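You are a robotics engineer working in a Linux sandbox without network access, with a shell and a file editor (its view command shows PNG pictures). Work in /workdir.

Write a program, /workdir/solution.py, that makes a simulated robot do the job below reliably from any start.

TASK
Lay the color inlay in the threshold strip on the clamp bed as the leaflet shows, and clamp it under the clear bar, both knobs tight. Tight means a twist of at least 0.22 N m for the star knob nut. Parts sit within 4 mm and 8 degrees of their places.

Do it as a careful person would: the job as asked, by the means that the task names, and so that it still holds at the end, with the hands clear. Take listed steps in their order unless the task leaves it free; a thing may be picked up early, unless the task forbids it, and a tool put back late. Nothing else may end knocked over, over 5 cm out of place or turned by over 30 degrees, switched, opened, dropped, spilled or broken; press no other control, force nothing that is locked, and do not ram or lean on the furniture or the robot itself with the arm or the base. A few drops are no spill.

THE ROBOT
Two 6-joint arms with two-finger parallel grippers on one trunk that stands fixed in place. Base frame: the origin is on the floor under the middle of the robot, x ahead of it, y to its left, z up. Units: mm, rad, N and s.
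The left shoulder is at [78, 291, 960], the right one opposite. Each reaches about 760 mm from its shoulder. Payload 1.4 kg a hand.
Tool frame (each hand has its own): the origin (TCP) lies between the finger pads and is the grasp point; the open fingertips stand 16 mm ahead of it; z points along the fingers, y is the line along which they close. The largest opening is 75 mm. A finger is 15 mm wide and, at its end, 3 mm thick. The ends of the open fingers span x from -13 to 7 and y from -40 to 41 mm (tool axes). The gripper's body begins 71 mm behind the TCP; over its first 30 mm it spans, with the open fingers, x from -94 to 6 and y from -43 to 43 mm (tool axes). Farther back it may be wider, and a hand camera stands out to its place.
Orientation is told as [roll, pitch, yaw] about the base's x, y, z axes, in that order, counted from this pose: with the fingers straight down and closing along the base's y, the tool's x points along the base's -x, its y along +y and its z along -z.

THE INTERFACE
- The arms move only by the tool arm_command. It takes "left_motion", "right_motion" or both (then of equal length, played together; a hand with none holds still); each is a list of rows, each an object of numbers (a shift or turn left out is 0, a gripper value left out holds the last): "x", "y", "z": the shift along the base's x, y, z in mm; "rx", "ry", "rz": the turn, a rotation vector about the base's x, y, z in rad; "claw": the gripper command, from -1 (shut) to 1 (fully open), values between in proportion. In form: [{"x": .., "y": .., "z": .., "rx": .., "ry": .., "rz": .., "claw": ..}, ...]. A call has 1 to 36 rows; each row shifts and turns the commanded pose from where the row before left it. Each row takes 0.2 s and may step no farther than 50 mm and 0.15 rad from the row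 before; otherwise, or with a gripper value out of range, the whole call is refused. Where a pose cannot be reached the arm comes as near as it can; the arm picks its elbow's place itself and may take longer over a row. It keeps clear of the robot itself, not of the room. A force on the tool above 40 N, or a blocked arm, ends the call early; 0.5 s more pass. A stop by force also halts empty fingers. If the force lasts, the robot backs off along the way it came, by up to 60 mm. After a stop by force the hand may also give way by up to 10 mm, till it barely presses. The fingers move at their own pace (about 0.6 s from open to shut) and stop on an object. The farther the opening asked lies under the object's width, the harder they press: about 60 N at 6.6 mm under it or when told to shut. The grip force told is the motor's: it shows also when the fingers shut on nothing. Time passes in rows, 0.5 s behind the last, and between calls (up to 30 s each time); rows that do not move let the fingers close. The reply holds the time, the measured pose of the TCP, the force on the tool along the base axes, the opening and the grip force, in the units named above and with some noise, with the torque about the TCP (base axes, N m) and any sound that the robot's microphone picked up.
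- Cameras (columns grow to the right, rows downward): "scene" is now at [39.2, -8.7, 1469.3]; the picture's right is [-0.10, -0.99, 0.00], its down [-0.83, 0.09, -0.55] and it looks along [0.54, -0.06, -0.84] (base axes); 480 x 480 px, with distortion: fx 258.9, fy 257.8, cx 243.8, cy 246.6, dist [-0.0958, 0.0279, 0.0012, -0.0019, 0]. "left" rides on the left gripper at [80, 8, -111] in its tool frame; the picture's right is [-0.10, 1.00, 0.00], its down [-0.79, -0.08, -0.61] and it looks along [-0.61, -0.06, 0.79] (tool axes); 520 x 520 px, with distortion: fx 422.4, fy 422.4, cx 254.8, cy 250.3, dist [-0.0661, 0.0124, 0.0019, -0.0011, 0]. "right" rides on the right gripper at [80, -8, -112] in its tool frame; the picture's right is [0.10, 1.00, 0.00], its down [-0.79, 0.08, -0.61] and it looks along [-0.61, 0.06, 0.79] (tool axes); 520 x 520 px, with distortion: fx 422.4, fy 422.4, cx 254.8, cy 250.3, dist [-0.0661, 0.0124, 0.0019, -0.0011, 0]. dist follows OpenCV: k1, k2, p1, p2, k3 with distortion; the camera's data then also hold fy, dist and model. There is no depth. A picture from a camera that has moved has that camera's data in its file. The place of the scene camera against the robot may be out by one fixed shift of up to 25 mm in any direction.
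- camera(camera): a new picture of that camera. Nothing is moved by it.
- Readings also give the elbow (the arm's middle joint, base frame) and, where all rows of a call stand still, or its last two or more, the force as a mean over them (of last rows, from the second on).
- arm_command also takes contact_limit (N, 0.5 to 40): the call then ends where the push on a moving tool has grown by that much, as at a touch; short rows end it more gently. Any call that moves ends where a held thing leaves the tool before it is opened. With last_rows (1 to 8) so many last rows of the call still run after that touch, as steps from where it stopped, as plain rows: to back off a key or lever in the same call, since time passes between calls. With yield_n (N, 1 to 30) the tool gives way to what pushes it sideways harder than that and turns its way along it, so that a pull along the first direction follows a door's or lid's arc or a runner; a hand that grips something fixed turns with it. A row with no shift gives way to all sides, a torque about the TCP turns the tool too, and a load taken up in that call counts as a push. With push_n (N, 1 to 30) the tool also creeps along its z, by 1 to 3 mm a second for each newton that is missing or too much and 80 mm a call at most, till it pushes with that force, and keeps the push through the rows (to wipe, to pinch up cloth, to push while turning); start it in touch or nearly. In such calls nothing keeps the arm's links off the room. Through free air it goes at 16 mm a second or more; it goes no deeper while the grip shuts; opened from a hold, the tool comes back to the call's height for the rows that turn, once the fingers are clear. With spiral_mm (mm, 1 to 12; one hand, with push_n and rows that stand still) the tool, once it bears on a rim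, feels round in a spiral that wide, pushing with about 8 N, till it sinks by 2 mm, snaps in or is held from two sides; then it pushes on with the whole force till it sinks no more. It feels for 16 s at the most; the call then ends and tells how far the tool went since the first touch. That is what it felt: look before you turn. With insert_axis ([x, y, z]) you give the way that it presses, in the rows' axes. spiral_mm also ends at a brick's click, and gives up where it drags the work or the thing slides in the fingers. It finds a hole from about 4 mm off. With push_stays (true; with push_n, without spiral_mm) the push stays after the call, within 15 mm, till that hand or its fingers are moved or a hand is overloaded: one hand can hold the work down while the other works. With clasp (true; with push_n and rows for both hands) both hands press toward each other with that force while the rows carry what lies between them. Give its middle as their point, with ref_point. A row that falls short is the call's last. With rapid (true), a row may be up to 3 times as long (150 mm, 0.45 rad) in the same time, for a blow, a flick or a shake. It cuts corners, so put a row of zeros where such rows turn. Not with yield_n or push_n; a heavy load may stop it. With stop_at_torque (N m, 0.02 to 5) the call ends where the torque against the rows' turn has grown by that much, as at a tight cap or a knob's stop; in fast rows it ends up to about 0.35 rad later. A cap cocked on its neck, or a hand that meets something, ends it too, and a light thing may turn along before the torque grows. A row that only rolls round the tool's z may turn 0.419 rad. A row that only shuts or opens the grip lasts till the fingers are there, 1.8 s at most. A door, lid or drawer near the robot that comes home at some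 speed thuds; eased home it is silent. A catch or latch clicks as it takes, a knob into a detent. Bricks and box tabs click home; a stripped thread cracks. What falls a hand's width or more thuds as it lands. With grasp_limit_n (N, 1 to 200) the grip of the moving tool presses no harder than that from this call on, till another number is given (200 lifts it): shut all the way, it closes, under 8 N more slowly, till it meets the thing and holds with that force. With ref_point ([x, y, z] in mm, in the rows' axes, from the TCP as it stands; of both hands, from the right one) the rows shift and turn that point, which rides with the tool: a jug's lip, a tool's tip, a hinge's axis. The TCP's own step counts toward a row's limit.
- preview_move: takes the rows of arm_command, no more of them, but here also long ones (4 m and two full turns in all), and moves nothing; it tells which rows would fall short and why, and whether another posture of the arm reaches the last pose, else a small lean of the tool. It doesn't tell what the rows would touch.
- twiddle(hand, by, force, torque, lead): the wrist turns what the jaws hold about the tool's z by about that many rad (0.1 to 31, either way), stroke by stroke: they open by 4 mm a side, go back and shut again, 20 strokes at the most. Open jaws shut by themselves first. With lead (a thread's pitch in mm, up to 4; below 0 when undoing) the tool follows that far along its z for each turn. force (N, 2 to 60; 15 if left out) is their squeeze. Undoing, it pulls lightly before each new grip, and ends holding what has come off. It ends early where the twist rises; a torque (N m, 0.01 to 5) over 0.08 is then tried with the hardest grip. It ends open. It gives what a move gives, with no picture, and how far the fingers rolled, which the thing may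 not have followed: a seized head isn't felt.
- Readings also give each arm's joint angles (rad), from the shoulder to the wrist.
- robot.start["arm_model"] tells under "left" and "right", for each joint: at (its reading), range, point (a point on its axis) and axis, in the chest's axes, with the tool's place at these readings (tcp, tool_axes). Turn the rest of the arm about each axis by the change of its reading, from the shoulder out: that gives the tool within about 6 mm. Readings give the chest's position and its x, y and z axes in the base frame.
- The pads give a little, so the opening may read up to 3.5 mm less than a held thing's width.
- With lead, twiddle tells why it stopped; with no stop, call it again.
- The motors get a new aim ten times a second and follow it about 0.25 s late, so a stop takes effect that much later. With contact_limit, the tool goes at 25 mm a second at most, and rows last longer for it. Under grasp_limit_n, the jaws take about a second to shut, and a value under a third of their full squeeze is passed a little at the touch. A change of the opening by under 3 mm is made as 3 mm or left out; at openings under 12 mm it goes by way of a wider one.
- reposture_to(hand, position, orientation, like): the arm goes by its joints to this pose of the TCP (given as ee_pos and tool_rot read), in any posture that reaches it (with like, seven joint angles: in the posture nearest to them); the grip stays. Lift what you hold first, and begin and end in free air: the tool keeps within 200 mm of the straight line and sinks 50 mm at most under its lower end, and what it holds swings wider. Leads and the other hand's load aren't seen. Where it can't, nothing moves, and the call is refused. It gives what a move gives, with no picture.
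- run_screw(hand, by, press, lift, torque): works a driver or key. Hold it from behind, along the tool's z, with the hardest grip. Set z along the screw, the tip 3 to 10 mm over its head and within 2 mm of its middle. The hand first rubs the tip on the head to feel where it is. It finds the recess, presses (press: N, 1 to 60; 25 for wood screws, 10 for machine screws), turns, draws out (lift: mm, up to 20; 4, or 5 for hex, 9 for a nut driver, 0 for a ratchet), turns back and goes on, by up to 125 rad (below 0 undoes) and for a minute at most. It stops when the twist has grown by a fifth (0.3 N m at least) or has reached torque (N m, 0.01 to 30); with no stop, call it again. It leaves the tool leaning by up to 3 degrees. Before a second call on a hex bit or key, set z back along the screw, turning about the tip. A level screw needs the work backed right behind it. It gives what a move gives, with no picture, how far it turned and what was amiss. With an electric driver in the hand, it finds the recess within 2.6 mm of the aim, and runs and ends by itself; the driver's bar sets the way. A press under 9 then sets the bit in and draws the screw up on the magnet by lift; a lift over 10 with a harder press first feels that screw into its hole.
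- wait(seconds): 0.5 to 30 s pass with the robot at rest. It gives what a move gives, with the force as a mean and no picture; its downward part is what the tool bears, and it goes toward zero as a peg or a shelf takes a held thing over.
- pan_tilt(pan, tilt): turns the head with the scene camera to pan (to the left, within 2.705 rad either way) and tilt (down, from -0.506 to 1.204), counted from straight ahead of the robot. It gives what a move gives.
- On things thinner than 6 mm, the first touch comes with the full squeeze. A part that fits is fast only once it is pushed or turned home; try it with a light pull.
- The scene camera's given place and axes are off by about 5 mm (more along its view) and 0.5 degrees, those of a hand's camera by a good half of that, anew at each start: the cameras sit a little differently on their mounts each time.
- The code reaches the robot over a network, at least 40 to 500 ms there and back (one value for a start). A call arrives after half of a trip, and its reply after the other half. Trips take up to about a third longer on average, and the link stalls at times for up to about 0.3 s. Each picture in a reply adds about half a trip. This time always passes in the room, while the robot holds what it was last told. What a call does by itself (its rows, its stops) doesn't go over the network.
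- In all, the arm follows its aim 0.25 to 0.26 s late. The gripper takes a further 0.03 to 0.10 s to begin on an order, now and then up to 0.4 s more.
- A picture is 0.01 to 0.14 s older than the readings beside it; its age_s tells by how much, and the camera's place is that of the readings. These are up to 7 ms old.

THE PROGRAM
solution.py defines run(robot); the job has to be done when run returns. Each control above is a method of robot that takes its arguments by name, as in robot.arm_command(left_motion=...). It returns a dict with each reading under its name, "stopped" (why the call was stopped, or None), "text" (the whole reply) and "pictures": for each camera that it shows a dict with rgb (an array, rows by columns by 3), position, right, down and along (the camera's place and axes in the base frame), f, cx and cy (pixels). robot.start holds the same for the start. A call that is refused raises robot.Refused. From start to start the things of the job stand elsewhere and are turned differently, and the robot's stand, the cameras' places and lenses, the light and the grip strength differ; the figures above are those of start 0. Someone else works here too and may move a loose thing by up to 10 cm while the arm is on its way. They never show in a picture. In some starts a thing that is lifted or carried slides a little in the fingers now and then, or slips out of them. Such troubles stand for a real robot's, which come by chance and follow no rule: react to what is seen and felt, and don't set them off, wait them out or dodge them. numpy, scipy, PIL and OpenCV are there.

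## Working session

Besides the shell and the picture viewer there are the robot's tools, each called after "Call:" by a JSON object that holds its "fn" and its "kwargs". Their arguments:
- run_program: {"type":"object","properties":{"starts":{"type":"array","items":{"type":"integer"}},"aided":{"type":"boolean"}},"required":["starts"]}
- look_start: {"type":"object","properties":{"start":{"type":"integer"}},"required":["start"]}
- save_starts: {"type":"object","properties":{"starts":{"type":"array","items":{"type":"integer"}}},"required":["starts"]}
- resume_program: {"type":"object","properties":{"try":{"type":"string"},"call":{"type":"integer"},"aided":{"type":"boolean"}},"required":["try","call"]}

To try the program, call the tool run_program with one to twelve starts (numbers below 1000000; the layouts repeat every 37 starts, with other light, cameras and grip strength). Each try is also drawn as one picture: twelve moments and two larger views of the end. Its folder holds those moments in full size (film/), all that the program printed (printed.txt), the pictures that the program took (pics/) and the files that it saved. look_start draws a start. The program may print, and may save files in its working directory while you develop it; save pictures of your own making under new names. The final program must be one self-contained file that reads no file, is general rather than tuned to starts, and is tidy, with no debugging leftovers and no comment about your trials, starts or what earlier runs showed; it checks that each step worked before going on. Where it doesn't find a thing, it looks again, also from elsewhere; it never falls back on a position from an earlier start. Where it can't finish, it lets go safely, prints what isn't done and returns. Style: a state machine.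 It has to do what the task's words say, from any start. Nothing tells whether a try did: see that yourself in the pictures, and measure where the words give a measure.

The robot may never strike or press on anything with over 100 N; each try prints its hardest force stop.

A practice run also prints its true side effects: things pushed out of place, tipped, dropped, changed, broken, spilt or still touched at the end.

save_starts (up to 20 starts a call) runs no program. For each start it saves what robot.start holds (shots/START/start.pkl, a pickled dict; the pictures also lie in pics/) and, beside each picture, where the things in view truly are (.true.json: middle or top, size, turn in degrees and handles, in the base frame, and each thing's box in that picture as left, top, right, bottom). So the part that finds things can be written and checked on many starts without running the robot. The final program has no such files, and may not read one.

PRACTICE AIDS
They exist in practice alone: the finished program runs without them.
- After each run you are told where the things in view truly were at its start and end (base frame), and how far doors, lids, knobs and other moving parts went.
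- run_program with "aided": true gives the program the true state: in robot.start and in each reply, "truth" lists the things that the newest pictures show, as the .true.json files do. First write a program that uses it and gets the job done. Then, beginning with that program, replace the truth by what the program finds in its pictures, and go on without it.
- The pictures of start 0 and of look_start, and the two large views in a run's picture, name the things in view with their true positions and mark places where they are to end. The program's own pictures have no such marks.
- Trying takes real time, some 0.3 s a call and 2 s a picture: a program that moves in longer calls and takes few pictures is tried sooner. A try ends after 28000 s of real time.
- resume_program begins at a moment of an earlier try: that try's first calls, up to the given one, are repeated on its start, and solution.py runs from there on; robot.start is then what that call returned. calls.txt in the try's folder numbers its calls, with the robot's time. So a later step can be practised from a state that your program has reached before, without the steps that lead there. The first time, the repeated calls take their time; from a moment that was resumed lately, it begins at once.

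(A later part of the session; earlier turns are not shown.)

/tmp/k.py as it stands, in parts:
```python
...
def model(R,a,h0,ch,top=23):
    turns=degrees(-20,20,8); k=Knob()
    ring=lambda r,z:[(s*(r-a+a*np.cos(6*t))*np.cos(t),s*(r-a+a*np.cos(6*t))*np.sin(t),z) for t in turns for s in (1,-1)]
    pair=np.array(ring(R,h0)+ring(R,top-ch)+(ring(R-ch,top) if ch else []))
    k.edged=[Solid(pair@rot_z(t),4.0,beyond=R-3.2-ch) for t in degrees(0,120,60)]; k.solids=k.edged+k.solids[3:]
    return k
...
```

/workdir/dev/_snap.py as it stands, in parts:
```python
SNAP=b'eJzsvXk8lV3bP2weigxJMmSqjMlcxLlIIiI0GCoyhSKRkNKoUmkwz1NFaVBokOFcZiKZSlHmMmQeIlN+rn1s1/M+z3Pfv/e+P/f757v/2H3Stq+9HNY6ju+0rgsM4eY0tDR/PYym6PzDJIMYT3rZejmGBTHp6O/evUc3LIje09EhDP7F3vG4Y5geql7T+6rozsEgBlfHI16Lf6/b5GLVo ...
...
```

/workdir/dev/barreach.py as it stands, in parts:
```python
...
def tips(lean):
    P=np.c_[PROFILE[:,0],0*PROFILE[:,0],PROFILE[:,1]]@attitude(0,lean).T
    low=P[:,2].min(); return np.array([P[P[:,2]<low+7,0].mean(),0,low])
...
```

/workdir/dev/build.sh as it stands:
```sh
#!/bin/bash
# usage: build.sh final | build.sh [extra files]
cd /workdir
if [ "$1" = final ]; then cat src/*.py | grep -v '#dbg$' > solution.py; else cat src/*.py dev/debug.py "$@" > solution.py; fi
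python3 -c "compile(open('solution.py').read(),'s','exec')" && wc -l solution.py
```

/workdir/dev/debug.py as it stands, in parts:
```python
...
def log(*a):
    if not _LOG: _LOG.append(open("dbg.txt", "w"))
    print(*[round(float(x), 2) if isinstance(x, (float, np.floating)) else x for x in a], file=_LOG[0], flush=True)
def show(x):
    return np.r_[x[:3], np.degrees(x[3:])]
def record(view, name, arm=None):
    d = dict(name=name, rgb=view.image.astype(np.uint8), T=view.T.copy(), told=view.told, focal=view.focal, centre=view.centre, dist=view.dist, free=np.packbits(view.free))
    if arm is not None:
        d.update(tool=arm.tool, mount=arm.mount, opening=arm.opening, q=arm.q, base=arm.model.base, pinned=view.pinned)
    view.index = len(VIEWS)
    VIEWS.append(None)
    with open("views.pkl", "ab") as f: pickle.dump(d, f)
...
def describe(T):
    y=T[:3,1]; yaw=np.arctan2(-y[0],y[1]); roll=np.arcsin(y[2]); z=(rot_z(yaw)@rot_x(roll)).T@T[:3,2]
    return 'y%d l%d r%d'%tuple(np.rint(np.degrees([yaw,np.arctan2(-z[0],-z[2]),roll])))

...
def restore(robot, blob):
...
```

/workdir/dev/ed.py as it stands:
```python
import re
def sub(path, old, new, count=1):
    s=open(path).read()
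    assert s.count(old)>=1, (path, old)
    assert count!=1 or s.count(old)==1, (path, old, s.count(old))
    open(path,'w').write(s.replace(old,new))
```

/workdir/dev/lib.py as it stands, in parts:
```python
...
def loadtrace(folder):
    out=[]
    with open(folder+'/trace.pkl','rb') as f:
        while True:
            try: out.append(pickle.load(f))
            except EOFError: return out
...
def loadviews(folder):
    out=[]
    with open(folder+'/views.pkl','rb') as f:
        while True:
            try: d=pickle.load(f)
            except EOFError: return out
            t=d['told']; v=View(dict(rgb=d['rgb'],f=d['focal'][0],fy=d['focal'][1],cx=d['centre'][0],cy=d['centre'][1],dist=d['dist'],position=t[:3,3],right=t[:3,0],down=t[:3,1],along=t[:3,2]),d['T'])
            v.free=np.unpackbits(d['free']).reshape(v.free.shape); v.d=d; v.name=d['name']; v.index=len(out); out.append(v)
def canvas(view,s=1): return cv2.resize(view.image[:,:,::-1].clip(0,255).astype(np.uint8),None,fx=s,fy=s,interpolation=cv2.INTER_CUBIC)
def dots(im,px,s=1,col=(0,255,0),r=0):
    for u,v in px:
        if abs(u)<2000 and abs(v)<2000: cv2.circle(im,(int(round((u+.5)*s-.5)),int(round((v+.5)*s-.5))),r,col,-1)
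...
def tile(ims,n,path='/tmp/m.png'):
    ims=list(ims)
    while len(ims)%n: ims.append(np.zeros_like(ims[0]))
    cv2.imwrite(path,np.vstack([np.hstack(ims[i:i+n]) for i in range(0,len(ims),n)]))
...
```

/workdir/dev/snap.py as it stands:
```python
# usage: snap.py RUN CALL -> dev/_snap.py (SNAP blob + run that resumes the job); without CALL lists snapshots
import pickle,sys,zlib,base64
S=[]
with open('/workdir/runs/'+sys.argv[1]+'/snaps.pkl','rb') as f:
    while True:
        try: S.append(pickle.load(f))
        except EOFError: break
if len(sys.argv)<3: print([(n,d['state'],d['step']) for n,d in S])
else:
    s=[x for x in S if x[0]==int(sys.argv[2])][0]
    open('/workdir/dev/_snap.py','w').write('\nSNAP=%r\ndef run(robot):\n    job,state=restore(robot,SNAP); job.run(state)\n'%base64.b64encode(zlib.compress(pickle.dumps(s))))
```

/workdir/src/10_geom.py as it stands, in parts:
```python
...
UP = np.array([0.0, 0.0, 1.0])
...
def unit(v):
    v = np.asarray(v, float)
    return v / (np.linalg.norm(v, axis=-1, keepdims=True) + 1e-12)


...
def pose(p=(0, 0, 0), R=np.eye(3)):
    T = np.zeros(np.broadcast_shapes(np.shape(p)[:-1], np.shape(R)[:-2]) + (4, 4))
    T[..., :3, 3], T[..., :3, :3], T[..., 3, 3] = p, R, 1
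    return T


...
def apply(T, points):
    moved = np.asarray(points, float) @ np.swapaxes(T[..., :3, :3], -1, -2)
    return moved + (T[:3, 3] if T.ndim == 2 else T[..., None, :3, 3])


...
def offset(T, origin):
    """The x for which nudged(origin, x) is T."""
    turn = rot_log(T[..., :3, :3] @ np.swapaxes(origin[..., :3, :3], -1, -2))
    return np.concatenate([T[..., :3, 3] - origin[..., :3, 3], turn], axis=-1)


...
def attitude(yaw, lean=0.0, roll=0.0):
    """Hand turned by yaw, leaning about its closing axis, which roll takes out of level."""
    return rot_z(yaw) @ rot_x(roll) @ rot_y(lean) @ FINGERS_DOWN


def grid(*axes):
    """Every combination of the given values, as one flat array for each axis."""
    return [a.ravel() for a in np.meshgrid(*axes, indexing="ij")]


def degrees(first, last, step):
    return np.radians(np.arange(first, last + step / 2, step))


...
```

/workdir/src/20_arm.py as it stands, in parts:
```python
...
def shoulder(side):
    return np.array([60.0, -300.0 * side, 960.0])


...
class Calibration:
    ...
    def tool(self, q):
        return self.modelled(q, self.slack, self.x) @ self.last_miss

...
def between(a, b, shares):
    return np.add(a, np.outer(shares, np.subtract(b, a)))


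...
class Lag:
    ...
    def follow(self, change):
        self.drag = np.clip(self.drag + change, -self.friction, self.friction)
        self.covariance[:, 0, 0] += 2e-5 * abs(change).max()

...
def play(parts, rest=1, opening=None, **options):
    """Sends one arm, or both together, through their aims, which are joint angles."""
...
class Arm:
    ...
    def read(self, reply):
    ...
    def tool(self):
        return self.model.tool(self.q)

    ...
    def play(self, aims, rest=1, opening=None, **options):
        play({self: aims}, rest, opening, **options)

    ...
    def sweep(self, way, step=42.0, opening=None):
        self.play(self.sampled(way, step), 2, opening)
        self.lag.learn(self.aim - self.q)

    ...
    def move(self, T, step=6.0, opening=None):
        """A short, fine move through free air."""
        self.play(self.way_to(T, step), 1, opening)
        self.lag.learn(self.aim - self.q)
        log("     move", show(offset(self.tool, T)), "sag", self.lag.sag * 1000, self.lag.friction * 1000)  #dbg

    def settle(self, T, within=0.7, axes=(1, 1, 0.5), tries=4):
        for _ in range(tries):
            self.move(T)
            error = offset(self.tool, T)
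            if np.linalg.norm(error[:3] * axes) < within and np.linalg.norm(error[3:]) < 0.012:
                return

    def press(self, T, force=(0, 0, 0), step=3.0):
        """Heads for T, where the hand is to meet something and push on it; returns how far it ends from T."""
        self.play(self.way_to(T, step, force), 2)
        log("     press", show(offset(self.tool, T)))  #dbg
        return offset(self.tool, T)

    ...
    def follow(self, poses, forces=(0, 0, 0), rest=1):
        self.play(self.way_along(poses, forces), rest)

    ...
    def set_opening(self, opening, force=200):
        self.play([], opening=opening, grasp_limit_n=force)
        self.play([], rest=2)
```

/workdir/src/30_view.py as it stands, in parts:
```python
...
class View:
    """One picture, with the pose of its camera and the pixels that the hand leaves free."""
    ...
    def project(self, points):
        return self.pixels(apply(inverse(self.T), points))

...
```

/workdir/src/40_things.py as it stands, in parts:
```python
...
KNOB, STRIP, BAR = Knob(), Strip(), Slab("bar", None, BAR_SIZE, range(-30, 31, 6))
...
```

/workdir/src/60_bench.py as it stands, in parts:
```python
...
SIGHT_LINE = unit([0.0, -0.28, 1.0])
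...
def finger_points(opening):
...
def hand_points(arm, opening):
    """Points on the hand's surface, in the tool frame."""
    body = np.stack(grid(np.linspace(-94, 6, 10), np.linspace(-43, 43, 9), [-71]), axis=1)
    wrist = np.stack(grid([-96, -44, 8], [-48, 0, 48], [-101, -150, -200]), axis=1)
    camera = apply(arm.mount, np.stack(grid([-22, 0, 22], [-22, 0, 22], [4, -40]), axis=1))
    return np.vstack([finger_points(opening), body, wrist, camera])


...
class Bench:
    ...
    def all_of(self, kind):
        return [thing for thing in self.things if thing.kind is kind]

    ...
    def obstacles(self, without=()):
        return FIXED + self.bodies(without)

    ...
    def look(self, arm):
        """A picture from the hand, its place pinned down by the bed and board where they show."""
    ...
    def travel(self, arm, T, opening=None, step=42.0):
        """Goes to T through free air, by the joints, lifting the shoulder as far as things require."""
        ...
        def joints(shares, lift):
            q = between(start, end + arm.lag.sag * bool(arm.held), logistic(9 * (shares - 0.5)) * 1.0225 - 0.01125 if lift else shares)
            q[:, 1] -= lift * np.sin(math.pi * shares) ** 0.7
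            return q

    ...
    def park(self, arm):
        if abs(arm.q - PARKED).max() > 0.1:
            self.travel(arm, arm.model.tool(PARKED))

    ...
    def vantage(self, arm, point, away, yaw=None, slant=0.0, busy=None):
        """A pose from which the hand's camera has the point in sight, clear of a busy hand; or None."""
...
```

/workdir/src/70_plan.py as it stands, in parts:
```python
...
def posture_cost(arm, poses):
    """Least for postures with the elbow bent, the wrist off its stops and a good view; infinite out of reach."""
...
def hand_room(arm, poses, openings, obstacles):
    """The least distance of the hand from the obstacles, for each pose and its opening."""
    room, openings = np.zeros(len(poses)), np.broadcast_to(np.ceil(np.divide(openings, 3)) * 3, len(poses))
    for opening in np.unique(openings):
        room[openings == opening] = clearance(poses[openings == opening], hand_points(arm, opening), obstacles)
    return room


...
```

```bash
cd /workdir && for s in 9 12; do echo == $s; grep -v "^     move\|found" runs/028_start$s/dbg.txt | sed -n '/STATE FETCH/,$p' | grep -v "STATE [RCF][EHI][CON]" | cut -c1-160 | head -n 70 | awk '!seen[$0]++' | head -n 48; done; python3 - <<'E'
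exec(open('/workdir/dev/lib.py').read())
tr=loadtrace('runs/028_start10')
for d in tr:
    if 145<=d['call']<=151 or 168<=d['call']<=174: print(d['call'],d['name'],d['tool'][:3,3],'F',d['F'],'M',np.round(d['M'],2).tolist(),'op',round(d['opening'],1),'q',np.round(d['q'],2).tolist(),'lag',(d['aim']-d['q'])*1000)
E
```

```text
== 9
STATE FETCH ('bar', 0) call 98 t=194
clasp inf
STATE TAKE ('bar', 0) call 98 t=194
plan bar right 18.42 y45 l-48 r2 [ 131.8 -166.2   18.9] 74.11
look 35 right (1.0, 74) at [ 131.  -162.9   63.9] moved [-0.3 -0.6 -0.5  0.1  0.1 -0.2]
  way 0 0.22 36 1.9 [ 136.9 -160.2   -0. ] 0.01
  way 2 0.99 162 0.36 [ 138.1 -158.4   -0.8] 11.27
plan bar right 18.12 y-116 l36 r9 [ 118.8 -234.    23.1] 56.89
look 36 right (1.0, 19) at [ 112.8 -229.2   72.1] moved [0. 0. 0. 0. 0. 0.]
  way 0 0.8 97 2.25 [ 137.2 -157.9    0.1] 0.05
  way 2 1.0 119 0.24 [ 136.  -159.9   -0.4] 11.82
plan bar right 18.87 y-117 l36 r9 [ 111.7 -254.8   24.8] 55.26
     press [ 1.9 -0.2  5.   0.2 -0.5 -0.3]
     press [ 0.9 -0.3  3.8 -0.  -0.1 -0.3]
  at grip [ 0.1 -0.8  4.   0.   0.1 -0.4]
  closed 0.0 [ 1.5  1.   7.9  0.9 -0.6  0.1]
SETBACK the grip on the bar missed
STATE FETCH ('bar', 0) call 124 t=269
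STATE TAKE ('bar', 0) call 124 t=269
plan bar right 18.47 y45 l-48 r1 [ 131.9 -165.8   18.3] 74.11
look 37 right (1.0, 70) at [ 132.4 -167.8   64.2] moved [-0.  -0.3 -0.1  0.   0.  -0.1]
  way 0 0.15 24 4.97 [ 140.  -160.9   -0. ] 0.0
  way 2 0.84 144 0.46 [ 147.3 -155.1   -2.2] 12.36
SETBACK no grip on the bar is in reach
SETBACK the right arm does not reach there
STATE RETIRE ('bar', 0) call 172 t=344
== 12
STATE FETCH ('bar', 0) call 79 t=161
clasp inf
STATE TAKE ('bar', 0) call 79 t=161
plan bar right 21.47 y-116 l36 r12 [ 107.9 -254.1   24.5] 52.14
look 30 right (0.76, 19) at [  99.2 -247.    73.2] moved [0. 0. 0. 0. 0. 0.]
  way 2 1.0 119 0.84 [ 141.  -165.6   -1.7] 7.94
plan bar right 20.74 y52 l-48 r-3 [ 123.2 -209.1   18.9] 60.8
look 31 right (0.98, 96) at [ 119.8 -212.8   63.3] moved [-0.7 -0.7 -1.1  0.   0.1 -0.1]
  way 2 0.76 140 2.66 [ 141.5 -168.6   -0.6] 7.12
plan bar right 18.74 y47 l-48 r-3 [ 136.2 -173.7   21. ] 65.18
look 32 right (0.98, 87) at [ 129.2 -172.    59.4] moved [-0.5 -0.1 -0.6 -0.   0.1 -0. ]
  way 2 0.84 136 1.58 [ 143.1 -166.3   -1.2] 7.43
plan bar right 32.9 y59 l-54 r-3 [ 106.3 -267.4   23.6] 54.52
look 33 right (0.95, 256) at [ 103.7 -264.5   71.1] moved [ 0.  -1.   0.2  0.1  0.1 -0.1]
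  way 2 0.85 187 0.89 [ 143.8 -161.3   -0.7] 8.46
     press [-0.8  0.3 -3.9 -0.2  0.1  0.2]
     press [-1.1  0.3 -0.3 -0.2  0.2  0.2]
  at grip [-2.7  0.9 -2.2 -0.1  0.5  0.2]
  closed 33.3 [-5.   0.2 -3.8 -0.5  1.4  0.1]
look 34 right (0.94, 260) at [  95.4 -268.8   47. ] moved [-0.8 -0.4 -1.2  0.   0.2 -0.1]
  held 0.86 167 moved [-3.4  3.9 -0.7  4.9 -0.9 -7.2] opening 33.3
STATE SHIFT ('bar', 0) call 98 t=223
stage 5.71 y90 l-28 r0 [-97.6 -96.5 138.2] 26.4
look 35 right (0.94, 233) at [-93.5 -98.5 169.6] moved [-0.6 -0.3  0.4 -0.2  0.3  0.1]
     press [ 1.9  1.8  0.9  0.3 -0.1 -0. ]
look 36 right (0.97, 272) at [-98.4 -95.5 175.9] moved [-0.1 -0.4  0.2 -0.   0.2  0. ]
look 37 right (0.77, 208) at [-240.2   -8.3  249.5] moved [-0.2  0.2  0.1 -0.1 -0.   0. ]
slab bar 1.65 1.57 [-96. -15.]
  way 0 1.0 240 0.19 [-96.1 -16.8  -0.1] 0.02
STATE TAKE ('bar', 0) call 110 t=248
plan bar right 1.17 y-90 l30 r0 [-96.1 -18.8  23.6] 46.0
look 38 right (0.97, 61) at [-98.6 -17.7  73.4] moved [-0.1  0.3  1.   0.   0.   0. ]
  way 0 0.99 113 0.12 [-96.2 -16.9   0.2] 0.02
plan bar right 1.18 y-90 l30 r0 [-96.2 -18.9  23.9] 46.0
     press [-1.6 -0.6 -1.9 -0.3  0.2 -0.2]
     press [ 0.2  0.4 -0.   0.1 -0.1 -0.1]
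  at grip [ 0.2  0.3 -0.   0.1 -0.1 -0.1]
  closed 33.5 [ 0.1  0.3 -0.   0.1 -0.1 -0.1]
look 39 right (1.0, 50) at [-99.2 -20.5  51.2] moved [-0.1  0.3  0.4  0.   0.   0.1]
  held 0.42 26 moved [-0.7  0.4  0.7 -0.  -0.   0.1] opening 33.5
SETBACK the bar does not sit in the hand as it should
     press [ 0.1  0.3 -1.4 -0.1  0.  -0. ]
stage 3.13 y-90 l30 r0 [-121.9  -46.7   23.8] 0.0
look 40 right (0.81, 58) at [-123.7  -48.4   44.3] moved [-0.5  0.3  0.1 -0.   0.   0. ]
     press [ 1.2  0.8  1.2 -0.  -0.3 -0.1]
look 41 right (1.0, 40) at [-122.1  -45.6   65. ] moved [ 0.4 -0.2  0.1  0.  -0.  -0. ]
  way 0 0.75 82 0.04 [-121.   -44.2    0. ] 0.0
STATE TAKE ('bar', 0) call 135 t=295
145 left [-102.2   33.4   70.2] F [-0.6  0.7  0.6] M [0.05, 0.02, 0.04] op 74.9 q [0.39, 0.8, 1.59, 0.5, 1.01, 1.93] lag [-2.   4.8  3.6 -7.9 -5.9  3.5]
147 left [-103.2   31.3   41.5] F [ 0.3 -0.1  0.5] M [0.05, 0.01, 0.03] op 46.0 q [0.39, 0.87, 1.6, 0.41, 1.0, 1.93] lag [-1.7  5.9  5.  -2.1 -0.1  0. ]
148 left [-103.4   32.6   34.6] F [-0.6  0.1 -0.4] M [-0.02, 0.0, -0.03] op 46.0 q [0.39, 0.88, 1.61, 0.39, 1.01, 1.93] lag [-2.2  9.2 -3.4  3.8  2.9 -5.8]
149 left [-103.6   32.5   31.6] F [-4.9  2.4  5. ] M [0.55, -0.33, 0.44] op 45.6 q [0.39, 0.89, 1.61, 0.39, 1.01, 1.93] lag [ -0.6  29.   -5.2 -16.4  -0.6  -5.8]
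150 left [-103.5   32.7   31.5] F [-4.2  2.   5.9] M [0.62, -0.32, 0.5] op 45.6 q [0.39, 0.89, 1.61, 0.39, 1.01, 1.93] lag [ -0.5  28.   -2.  -21.6   2.7  -6.8]
151 left [-103.5   32.8   32.7] F [ 0.  -0.2  0.5] M [0.11, -0.01, 0.05] op 46.0 q [0.38, 0.89, 1.6, 0.4, 1.01, 1.93] lag [-2.1  1.8  4.5 -5.9  1.5  0.1]
169 right [-106.   -13.2   43.3] F [-0.3 -0.3  0.4] M [0.01, 0.01, 0.0] op 49.9 q [0.31, 0.88, 1.66, 0.37, 0.88, 1.9] lag [  0.6  16.8 -14.5   7.7  -1.9  -5.3]
170 right [-109.3  -14.9   32. ] F [-0.1  1.4  0.6] M [0.02, 0.03, -0.02] op 49.9 q [0.3, 0.91, 1.66, 0.36, 0.88, 1.9] lag [-2.6 10.4 -7.7  7.9 -0.2 -6.2]
171 right [-108.4  -14.8   28.6] F [-2.3 -1.5  3.8] M [-0.43, -0.06, -0.18] op 49.5 q [0.3, 0.92, 1.66, 0.35, 0.87, 1.9] lag [ -2.4  26.2 -13.7 -10.7   1.8  -8.5]
172 right [-108.5  -14.6   28.6] F [-1.1 -0.2  5.4] M [-0.7, -0.09, -0.21] op 49.5 q [0.3, 0.92, 1.66, 0.35, 0.87, 1.9] lag [ -3.   26.6  -6.7  -9.5   3.4 -10.4]
173 right [-108.5  -14.5   28.9] F [-0.8 -0.2  0.8] M [-0.13, 0.02, -0.01] op 49.9 q [0.31, 0.92, 1.66, 0.35, 0.87, 1.9] lag [-0.6  5.8 -8.3  4.9  1.9 -2.7]
174 right [-107.7  -14.2   30.3] F [-0.2 -0.8 -0.5] M [0.16, 0.06, 0.01] op 26.1 q [0.31, 0.92, 1.66, 0.35, 0.87, 1.91] lag [ -0.5   8.9 -10.2   7.2   4.2 -16.2]
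```

View /workdir/runs/028_start10/film.png

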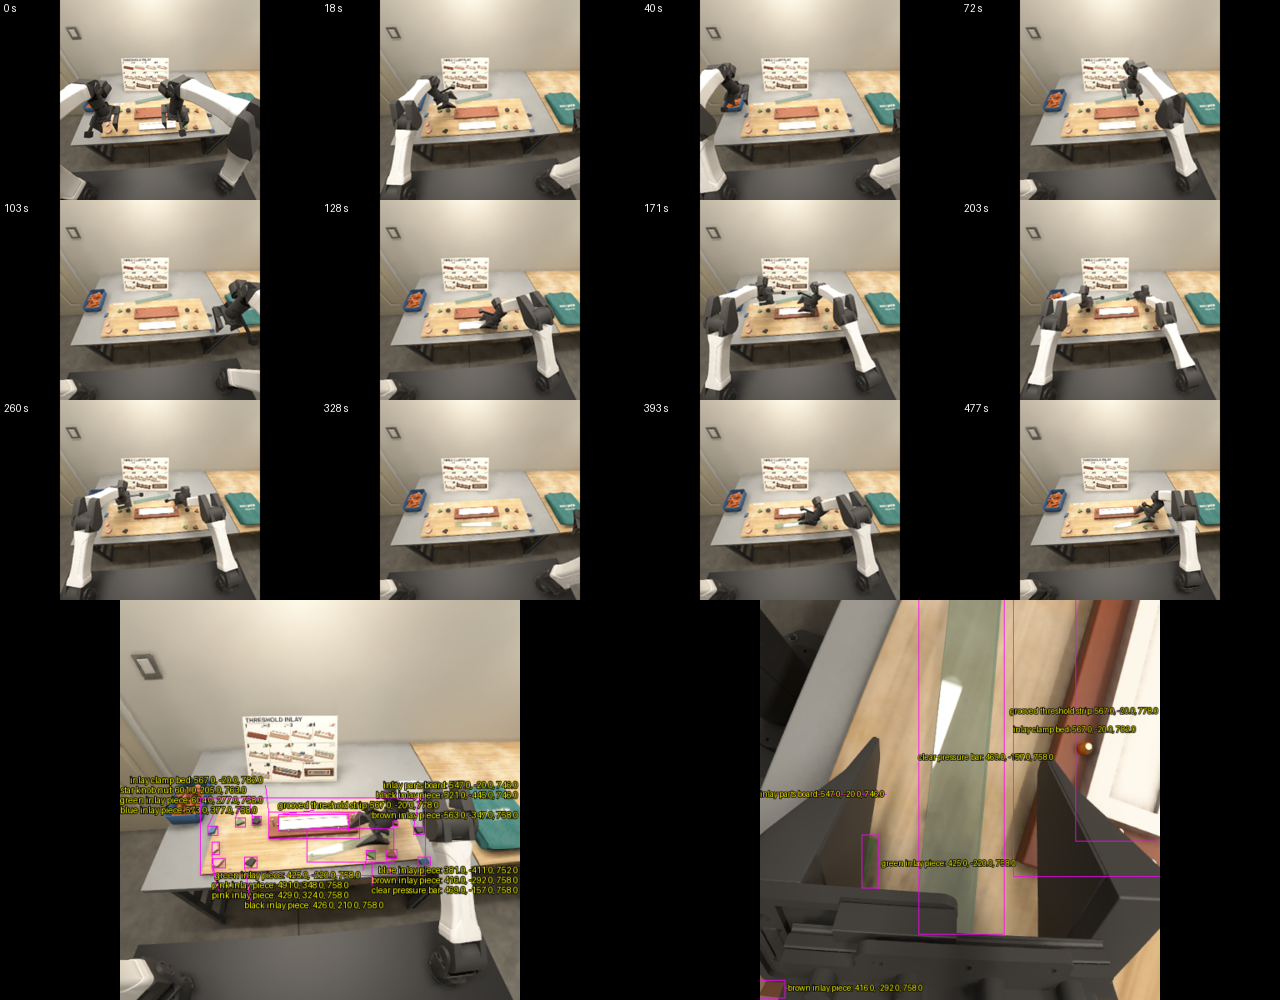

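```bash
cd /workdir && cat > dev/handview.py <<'E'
exec(open('/workdir/dev/lib.py').read())
import types
ims=[]
for run in sys.argv[1:]:
    V=loadviews('runs/'+run)
    for a,b in zip(V,V[1:]):
        if a.name!='scene' and b.name!='scene' and a.name!=b.name and a.d['opening']<70 and a.d['opening']>20 and b.d['opening']>70:
            arm=types.SimpleNamespace(mount=a.d['mount'])
            im=canvas(b,1.5); dots(im,b.project(apply(a.d['tool'],hand_points(arm,a.d['opening']))),1.5,(0,255,0),1)
            ims.append(im[:570][::-1,::-1].copy()); print(run,a.index,b.index); break
tile(ims,2)
E
python3 dev/handview.py 028_start0 028_start9 028_start10 027_start2
```

```text
028_start0 17 18
028_start9 18 19
028_start10 21 22
027_start2 17 18
```

View /tmp/m.png

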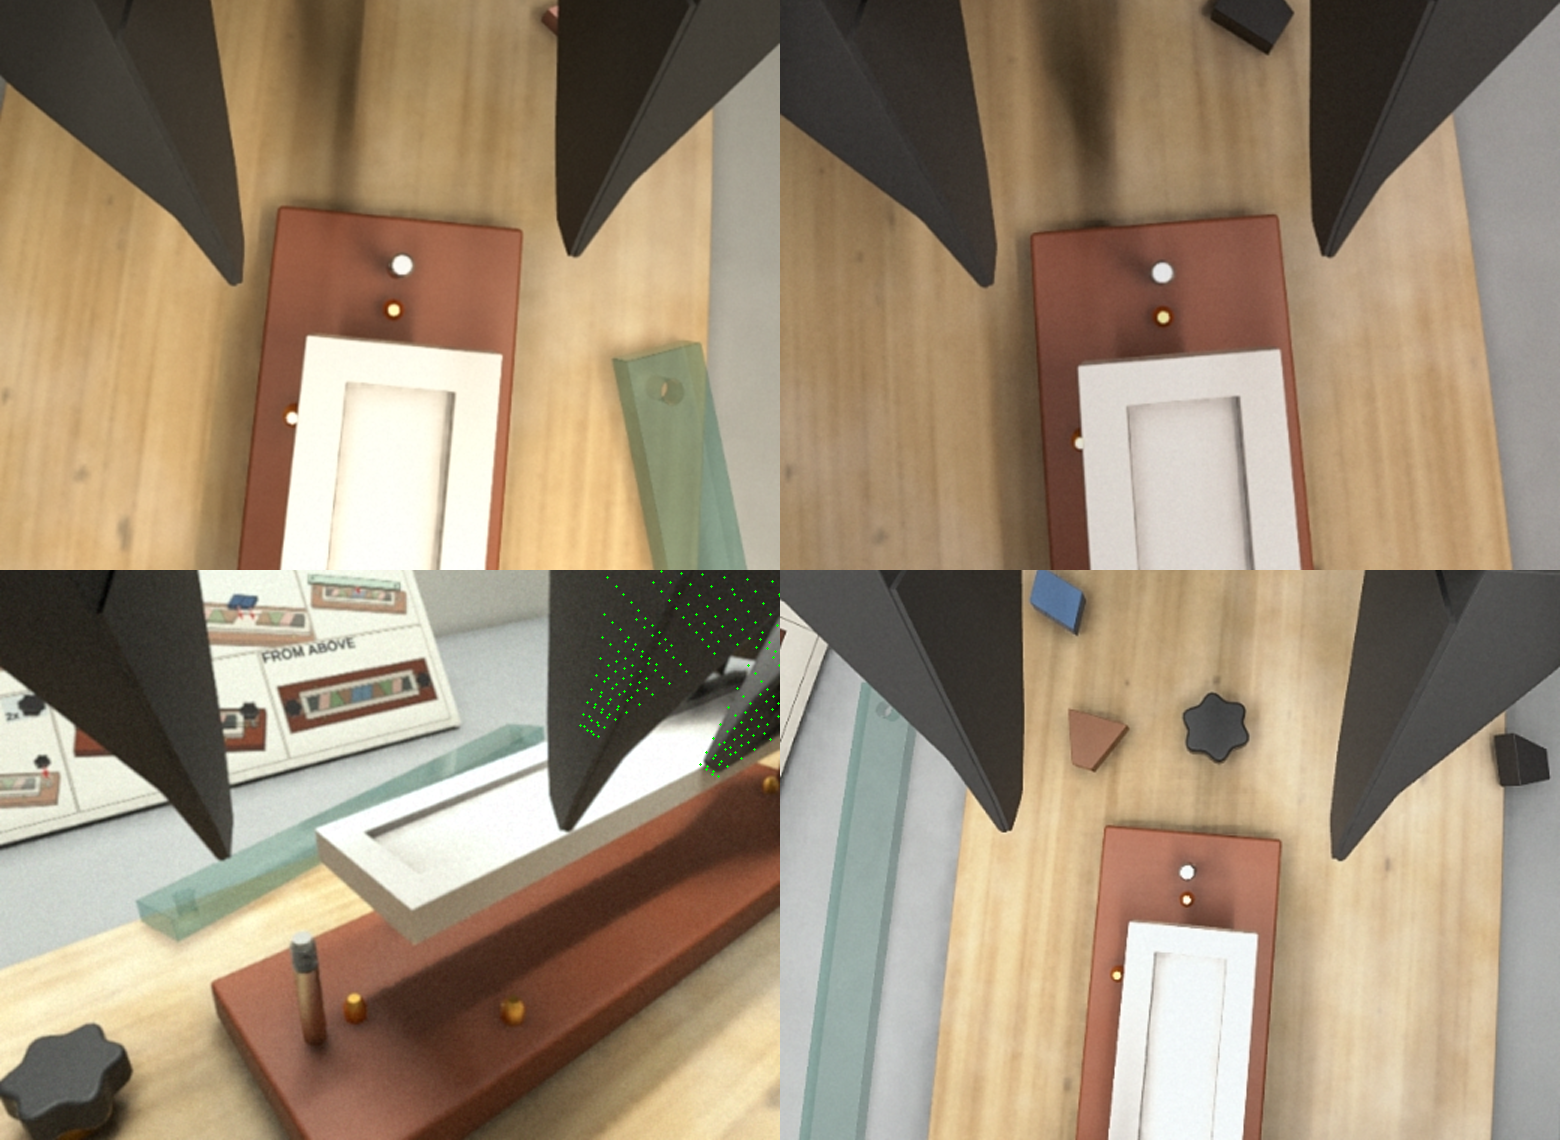

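```bash
cd /workdir && python3 dev/snap.py 028_start0 71 && cat > dev/t_hand.py <<'E'

def truth_of(bench, word):
    r=bench.robot.camera(camera="scene")
    log("  truth",[(t["centre"],t["yaw"],t["tilt"]) for t in r.get("truth",[]) if word in t["name"]])
def run(robot):
    job,state=restore(robot,SNAP); b=job.bench; left,right=b.arms
    b.park(left)
    b.travel(right, pose((-130,-40,110),attitude(0)), 46)
    T=b.vantage(left, np.array([-130.,-40,185]), 330, None, 1.2)
    yaws,leans=grid(degrees(-180,170,10),degrees(0,54,6)); R=attitude(yaws,leans); sight=R@left.mount[:3,:3]@SIGHT_LINE
    P=pose(np.array([-130.,-40,185])-350*sight-R@left.mount[:3,3],R); ok=left.model.joints(P)[1]
    c=np.linalg.norm(sight-unit([0,-1,-0.35]),axis=1)+10*~ok; T=P[c.argmin()]; log("obs",describe(T),T[:3,3],c.min())
    b.travel(left,T,75)
    for yaw,op in ((0,46),(-45,46),(-90,46),(45,46),(90,46),(90,75),(90,0),(0,0)):
        T=pose((-130,-40,110),attitude(math.radians(yaw)))
        if not right.model.joints(T)[1]: log("no",yaw); continue
        right.sweep(lambda s,a=right.aim,e=right.joints(T): between(a,e,s), 42, op); right.play([],4)
        v=View(robot.camera(camera="left")["pictures"]["left"]); v.T=left.tool@left.mount; v.pinned=False; record(v,"left",right)
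    b.park(left)
    bar=b.all_of(BAR)[0]; arm=right
    spot=apply(bar.T,(0,0,12)); out=spot-apply(arm.model.base,shoulder(1)); yaw=math.atan2(out[1],out[0])
    def hand(p,roll=math.radians(50)):
        R=attitude(yaw-math.pi/2,0,roll); tips=finger_points(0.)@R.T
        return pose(p-tips[tips[:,2]<tips[:,2].min()+0.3].mean(axis=0),R)
    log("tow",spot,describe(hand(spot)),posture_cost(arm,hand(spot)),hand_room(arm,hand(spot)[None],0,b.obstacles([bar])))
    b.travel(arm,hand(spot+40*UP),75); b.look(arm); truth_of(b,"bar")
    arm.set_opening(0,30); arm.settle(hand(spot+8*UP),1.5); arm.press(hand(spot),-3*UP); truth_of(b,"bar")
    for k in range(3):
        end=spot+(-20,0,1)
        arm.follow(hand(between(spot,end,np.linspace(0,1,10))),(-1.5,0,-3),2); spot=end
        log("  towed",show(offset(arm.tool,hand(end)))); truth_of(b,"bar")
    arm.move(hand(spot+50*UP)); truth_of(b,"bar")
E
dev/build.sh dev/_snap.py dev/t_hand.py
```

```text
2460 solution.py
```

Call:
{"fn": "resume_program", "kwargs": {"try": "028_start0", "call": 71, "aided": true}}

```text
start 0: the program ran to its end; ended at 358 s after 64 calls; force stops 0; side effects: none; picture: runs/029_start0/film.png
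truly, at the start (base frame, mm): grooved threshold strip middle [418.0, -133.0, 758.0], turned 84.0 degrees; blue inlay piece middle [563.0, 237.0, 758.0], turned 37.0 degrees; blue inlay piece middle [561.0, -391.0, 758.0], turned -163.0 degrees; brown inlay piece middle [637.0, -390.0, 758.0], turned -166.0 degrees; brown inlay piece middle [374.0, -341.0, 750.0], turned 48.0 degrees; green inlay piece middle [467.0, -441.0, 758.0], turned 116.0 degrees; green inlay piece middle [408.0, 228.0, 758.0], turned -170.0 degrees; pink inlay piece middle [644.0, 197.0, 758.0], turned -41.0 degrees; pink inlay piece middle [418.0, 326.0, 758.0], turned 1.0 degrees; black inlay piece middle [481.0, 302.0, 758.0], turned -128.0 degrees; black inlay piece middle [498.0, -344.0, 758.0], turned -97.0 degrees; clear pressure bar middle [721.0, -102.0, 755.0], turned 106.0 degrees; star knob nut middle [433.0, 172.0, 763.0], turned -160.0 degrees; star knob nut middle [601.0, -285.0, 763.0], turned -172.0 degrees; inlay parts board middle [547.0, -70.0, 746.0], turned -90.0 degrees; inlay clamp bed middle [567.0, -70.0, 782.0], turned -90.0 degrees
truly, at the end (base frame, mm): grooved threshold strip middle [568.0, -70.0, 778.0], turned 90.0 degrees; blue inlay piece middle [563.0, 237.0, 758.0], turned 37.0 degrees; blue inlay piece middle [561.0, -391.0, 758.0], turned -163.0 degrees; brown inlay piece middle [637.0, -390.0, 758.0], turned -166.0 degrees; brown inlay piece middle [374.0, -341.0, 750.0], turned 48.0 degrees; green inlay piece middle [467.0, -441.0, 758.0], turned 116.0 degrees; green inlay piece middle [408.0, 228.0, 758.0], turned -170.0 degrees; pink inlay piece middle [644.0, 197.0, 758.0], turned -41.0 degrees; pink inlay piece middle [418.0, 326.0,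 758.0], turned 1.0 degrees; black inlay piece middle [481.0, 302.0, 758.0], turned -128.0 degrees; black inlay piece middle [498.0, -344.0, 758.0], turned -97.0 degrees; clear pressure bar middle [721.0, -102.0, 755.0], turned 106.0 degrees; star knob nut middle [433.0, 172.0, 763.0], turned -160.0 degrees; star knob nut middle [601.0, -285.0, 763.0], turned -172.0 degrees; folded crew t-shirt middle [571.0, -859.0, 769.0], turned -89.0 degrees; folded crew t-shirt middle [588.0, -854.0, 749.0], turned -91.0 degrees
```

```bash
cd /workdir && grep -v "^     move" runs/029_start0/dbg.txt | cut -c1-200; cat > dev/handview.py <<'E'
exec(open('/workdir/dev/lib.py').read())
import types
ims=[]
V=loadviews('runs/029_start0')
for i in eval(sys.argv[1]):
    b=V[i]; arm=types.SimpleNamespace(mount=b.d['mount'])
    b.image=255*(b.image/255)**0.6
    im=canvas(b,1.5); dots(im,b.project(apply(b.d['tool'],hand_points(arm,b.d['opening']))),1.5,(0,255,0),1)
    ims.append(im[:570][::-1,::-1].copy())
tile(ims,2)
E
python3 dev/handview.py "[0,2,3,4]"
```

```text
obs y-180 l54 r0 [-273.2  -43.4  352.7] 1.23
tow [155.5 -32.1   9.7] y-74 l0 r50 1.8431059590622698 [14.5]
look 8 right (0.99, 103) at [-130.6  -28.8  121.4] moved [0.4 0.1 0.7 0.1 0.  0.1]
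  truth [([721.0, -102.0, 755.0], 106.0, 8)]
     press [-236.9 -590.4  251.4  -42.9  -22.6   -9.7]
  truth [([721.0, -102.0, 755.0], 106.0, 8)]
  towed [-219.  -568.4  243.7  -41.5  -21.6   -8.9]
  truth [([721.0, -102.0, 755.0], 106.0, 8)]
  towed [-200.3 -551.8  234.6  -41.2  -21.9   -8.7]
  truth [([721.0, -102.0, 755.0], 106.0, 8)]
  towed [-181.2 -536.3  223.8  -41.1  -21.7   -8.4]
  truth [([721.0, -102.0, 755.0], 106.0, 8)]
  truth [([721.0, -102.0, 755.0], 106.0, 8)]
```

View /tmp/m.png

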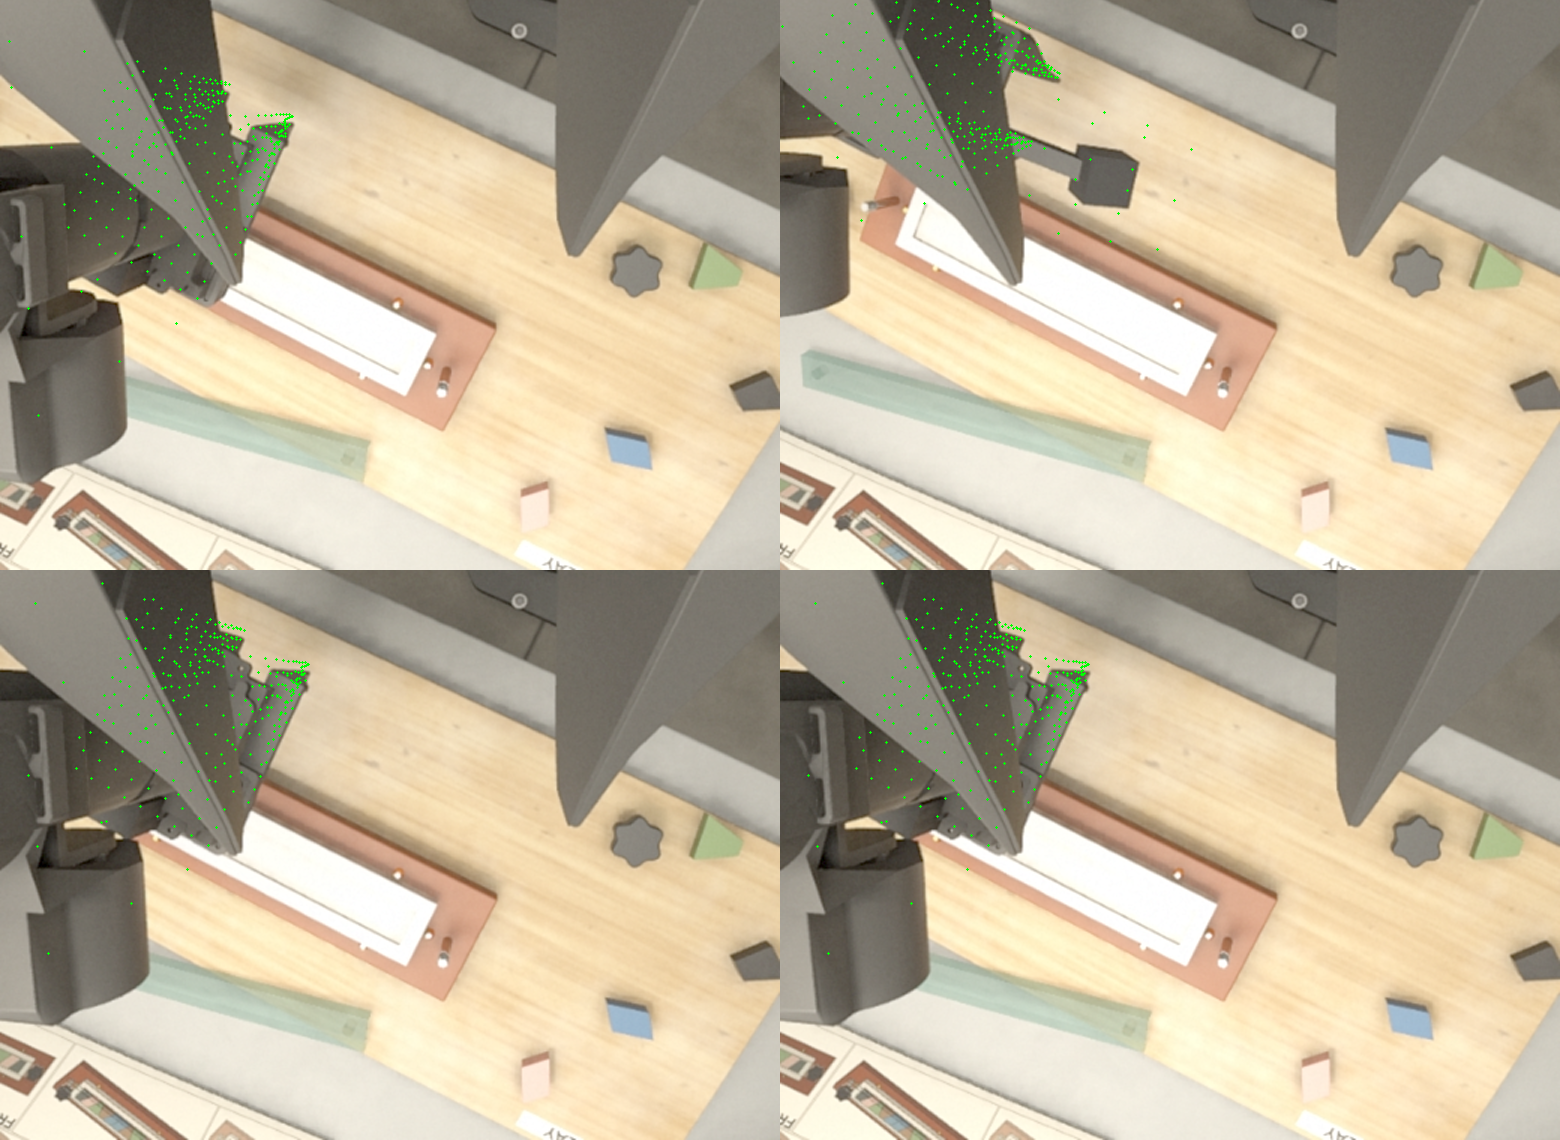

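```bash
cd /workdir && python3 - <<'E'
exec(open('/workdir/dev/lib.py').read())
tr=loadtrace('runs/029_start0')
for d in tr[:26]:
    print(d['call'],d['name'],d['tool'][:3,3],describe(d['tool']),'q',np.round(d['q'],2).tolist(),'lag',np.round(d['aim']-d['q'],2).tolist())
E
sed -n 72,100p runs/029_start0/calls.txt | cut -c1-200; cat runs/029_start0/printed.txt | head
```

```text
74 left [-346.4  587.6  246.7] y21 l-4 r1 q [-0.85, 0.09, 1.64, 1.35, 1.56, -0.5] lag [0.0, -0.01, 0.01, -0.0, 0.01, -0.0]
75 right [-129.5  -40.1  106.2] y0 l1 r0 q [0.42, 0.85, 1.1, 1.21, 1.56, 0.41] lag [0.0, -0.01, 0.0, 0.0, 0.01, -0.0]
76 left [-125.7  343.8  320.4] y-94 l24 r22 q [0.38, 0.27, 1.32, 1.32, 2.07, -1.27] lag [1.0, 0.28, -0.29, -0.01, 0.41, -0.63]
77 left [-167.6   95.9  356.6] y-151 l45 r13 q [1.02, 0.41, 1.13, 1.32, 2.32, -1.66] lag [0.37, 0.14, -0.11, -0.01, 0.15, -0.24]
78 right [-129.6  -39.8  106.9] y0 l1 r0 q [0.42, 0.85, 1.1, 1.21, 1.56, 0.41] lag [0.0, -0.01, 0.0, 0.0, 0.01, -0.0]
79 right [-129.6  -39.8  106.9] y0 l1 r0 q [0.42, 0.85, 1.1, 1.21, 1.56, 0.41] lag [0.0, -0.01, 0.0, 0.0, 0.01, -0.0]
80 right [-133.7  -36.6  107. ] y-44 l0 r0 q [0.38, 0.74, 1.3, 1.13, 1.57, 1.14] lag [-0.01, -0.0, -0.01, 0.0, 0.0, 0.0]
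81 right [-133.7  -36.7  107. ] y-44 l0 r0 q [0.38, 0.74, 1.3, 1.13, 1.57, 1.14] lag [-0.01, -0.0, -0.01, 0.0, 0.0, 0.0]
82 right [-131.2  -39.   108.1] y-90 l0 r0 q [0.37, 0.61, 1.5, 1.05, 1.57, 1.93] lag [-0.0, -0.01, 0.0, -0.0, 0.0, 0.0]
83 right [-131.2  -39.   108.1] y-90 l0 r0 q [0.37, 0.61, 1.5, 1.05, 1.57, 1.93] lag [-0.0, -0.01, 0.0, -0.0, 0.0, 0.0]
84 right [-148.7  -34.   113.4] y-2 l0 r0 q [0.45, 0.76, 1.22, 1.17, 1.57, 0.47] lag [0.04, 0.08, -0.14, 0.05, -0.0, -0.78]
85 right [-148.5  -33.9  113.4] y-2 l0 r0 q [0.45, 0.76, 1.22, 1.16, 1.57, 0.47] lag [0.04, 0.09, -0.14, 0.06, -0.0, -0.78]
86 right [-148.5  -33.9  113.4] y-2 l0 r0 q [0.45, 0.76, 1.22, 1.16, 1.57, 0.47] lag [0.1, -0.01, 0.03, -0.01, -0.01, -1.5]
87 right [-148.5  -33.9  113.4] y-2 l0 r0 q [0.45, 0.76, 1.22, 1.16, 1.57, 0.47] lag [0.1, -0.01, 0.03, -0.01, -0.01, -1.5]
88 right [-148.7  -34.1  113.6] y-2 l0 r0 q [0.45, 0.76, 1.22, 1.17, 1.57, 0.47] lag [0.11, -0.01, 0.03, -0.02, -0.01, -1.5]
89 right [-148.7  -34.1  113.6] y-2 l0 r0 q [0.45, 0.76, 1.22, 1.17, 1.57, 0.47] lag [0.11, -0.01, 0.03, -0.02, -0.01, -1.5]
90 right [-149.1  -34.4  112.2] y-2 l0 r0 q [0.45, 0.77, 1.22, 1.16, 1.57, 0.47] lag [0.1, -0.01, 0.02, -0.01, -0.01, -1.5]
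91 right [-149.1  -34.3  112.2] y-2 l0 r0 q [0.45, 0.77, 1.22, 1.16, 1.57, 0.47] lag [0.1, -0.01, 0.02, -0.01, -0.01, -1.5]
92 right [-150.3  -34.6  111.5] y-92 l0 r0 q [0.4, 0.54, 1.61, 1.02, 1.57, 1.99] lag [0.03, 0.3, -0.5, 0.19, 0.0, -1.58]
93 right [-150.3  -34.6  111.5] y-92 l0 r0 q [0.4, 0.54, 1.61, 1.02, 1.57, 1.99] lag [0.03, 0.3, -0.5, 0.19, 0.0, -1.58]
94 left [-61.3 232.5 357.3] y-120 l30 r19 q [0.56, 0.64, 0.66, 1.53, 2.1, -1.55] lag [-1.41, -0.56, 0.99, -0.18, -0.53, 1.05]
95 left [-259.8  401.   298.5] y-20 l1 r18 q [0.13, 0.04, 1.53, 1.51, 1.89, -0.25] lag [-0.98, 0.04, 0.12, -0.16, -0.32, -0.25]
96 right [-131.   -28.7  121.1] y-96 l3 r4 q [0.4, 0.51, 1.62, 0.94, 1.57, 2.05] lag [-0.18, 0.69, -0.66, -0.82, -0.04, -0.53]
99 right [-129.9  -28.7  121.6] y-96 l3 r4 q [0.39, 0.51, 1.62, 0.94, 1.56, 2.05] lag [-0.18, 0.68, -0.66, -0.82, -0.04, -0.53]
100 right [-129.9  -28.7  121.6] y-96 l3 r4 q [0.39, 0.51, 1.62, 0.94, 1.56, 2.05] lag [-0.18, 0.68, -0.66, -0.82, -0.04, -0.53]
101 right [ -54.1 -130.5   48.8] y-69 l-35 r45 q [0.34, 0.59, 2.24, -0.48, 2.17, 1.55] lag [-0.28, 1.31, -1.91, -0.13, -0.69, -0.72]
72 159.2 s camera
73 159.6 s camera
74 164.2 s arm_command
75 168.7 s arm_command
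76 176.7 s arm_command
77 179.6 s arm_command
78 181.2 s arm_command
79 182.7 s arm_command
80 182.9 s camera
81 186.0 s arm_command
82 187.5 s arm_command
83 187.7 s camera
84 190.8 s arm_command
85 192.3 s arm_command
86 192.6 s camera
87 196.4 s arm_command
88 197.9 s arm_command
89 198.1 s camera
90 199.4 s arm_command
91 200.9 s arm_command
92 201.1 s camera
93 203.0 s arm_command
94 204.5 s arm_command
95 204.7 s camera
96 206.8 s arm_command
97 208.3 s arm_command
98 208.5 s camera
99 212.9 s arm_command
100 214.5 s arm_command
```

```bash
cd /workdir && python3 - <<'E'
exec(open('dev/ed.py').read())
sub('dev/t_hand.py','degrees(0,54,6)','degrees(-54,0,6)')
sub('dev/t_hand.py','''    arm.move(hand(spot+50*UP)); truth_of(b,"bar")
''','''    arm.move(hand(spot+50*UP)); truth_of(b,"bar")
    r=robot.arm_command(right_motion=[dict(z=20)]*3); log(sorted(r)); log(r["text"])
    r=robot.arm_command(right_motion=[dict(x=25)]*12+[dict()]); log(r["stopped"]); log(r["text"])
    r=robot.arm_command(right_motion=[dict(x=-25)]*2+[dict()]); log(r["stopped"]); log(r["text"])
''')
sub('dev/t_hand.py','pose((-130,-40,110),attitude(0)), 46','pose((-130,-110,110),attitude(0)), 46')
sub('dev/t_hand.py','P=pose(np.array([-130.,-40,185])-350*sight','P=pose(np.array([-130.,-110,175])-370*sight')
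sub('dev/t_hand.py','T=pose((-130,-40,110),attitude(math','T=pose((-130,-110,110),attitude(math')
E
dev/build.sh dev/_snap.py dev/t_hand.py
```

```text
2463 solution.py
```

Call:
{"fn": "resume_program", "kwargs": {"try": "028_start0", "call": 71, "aided": true}}

```text
start 0: the program ran to its end; ended at 260 s after 50 calls; force stops 0; side effects: none; picture: runs/030_start0/film.png
truly, at the start (base frame, mm): grooved threshold strip middle [418.0, -133.0, 758.0], turned 84.0 degrees; blue inlay piece middle [563.0, 237.0, 758.0], turned 37.0 degrees; blue inlay piece middle [561.0, -391.0, 758.0], turned -163.0 degrees; brown inlay piece middle [637.0, -390.0, 758.0], turned -166.0 degrees; brown inlay piece middle [374.0, -341.0, 750.0], turned 48.0 degrees; green inlay piece middle [467.0, -441.0, 758.0], turned 116.0 degrees; green inlay piece middle [408.0, 228.0, 758.0], turned -170.0 degrees; pink inlay piece middle [644.0, 197.0, 758.0], turned -41.0 degrees; pink inlay piece middle [418.0, 326.0, 758.0], turned 1.0 degrees; black inlay piece middle [481.0, 302.0, 758.0], turned -128.0 degrees; black inlay piece middle [498.0, -344.0, 758.0], turned -97.0 degrees; clear pressure bar middle [721.0, -102.0, 755.0], turned 106.0 degrees; star knob nut middle [433.0, 172.0, 763.0], turned -160.0 degrees; star knob nut middle [601.0, -285.0, 763.0], turned -172.0 degrees; inlay parts board middle [547.0, -70.0, 746.0], turned -90.0 degrees; inlay clamp bed middle [567.0, -70.0, 782.0], turned -90.0 degrees
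truly, at the end (base frame, mm): grooved threshold strip middle [566.0, -70.0, 778.0], turned 90.0 degrees; blue inlay piece middle [563.0, 237.0, 758.0], turned 37.0 degrees; blue inlay piece middle [561.0, -391.0, 758.0], turned -163.0 degrees; brown inlay piece middle [637.0, -390.0, 758.0], turned -166.0 degrees; brown inlay piece middle [373.0, -341.0, 750.0], turned 48.0 degrees; green inlay piece middle [408.0, 228.0, 758.0], turned -170.0 degrees; pink inlay piece middle [644.0, 197.0, 758.0], turned -41.0 degrees; pink inlay piece middle [418.0, 326.0, 758.0], turned 1.0 degrees; black inlay piece middle [481.0, 302.0, 758.0], turned -128.0 degrees; black inlay piece middle [497.0, -344.0, 758.0], turned -97.0 degrees; clear pressure bar middle [720.0, -102.0, 755.0], turned 106.0 degrees; star knob nut middle [433.0, 172.0, 763.0], turned -160.0 degrees; star knob nut middle [601.0, -285.0, 763.0], turned -172.0 degrees; inlay clamp bed middle [567.0, -70.0, 782.0], turned -90.0 degrees; inlay parts board middle [547.0, -70.0, 746.0], turned -90.0 degrees; inlay leaflet middle [924.0, -118.0, 873.0], turned -83.0 degrees
```

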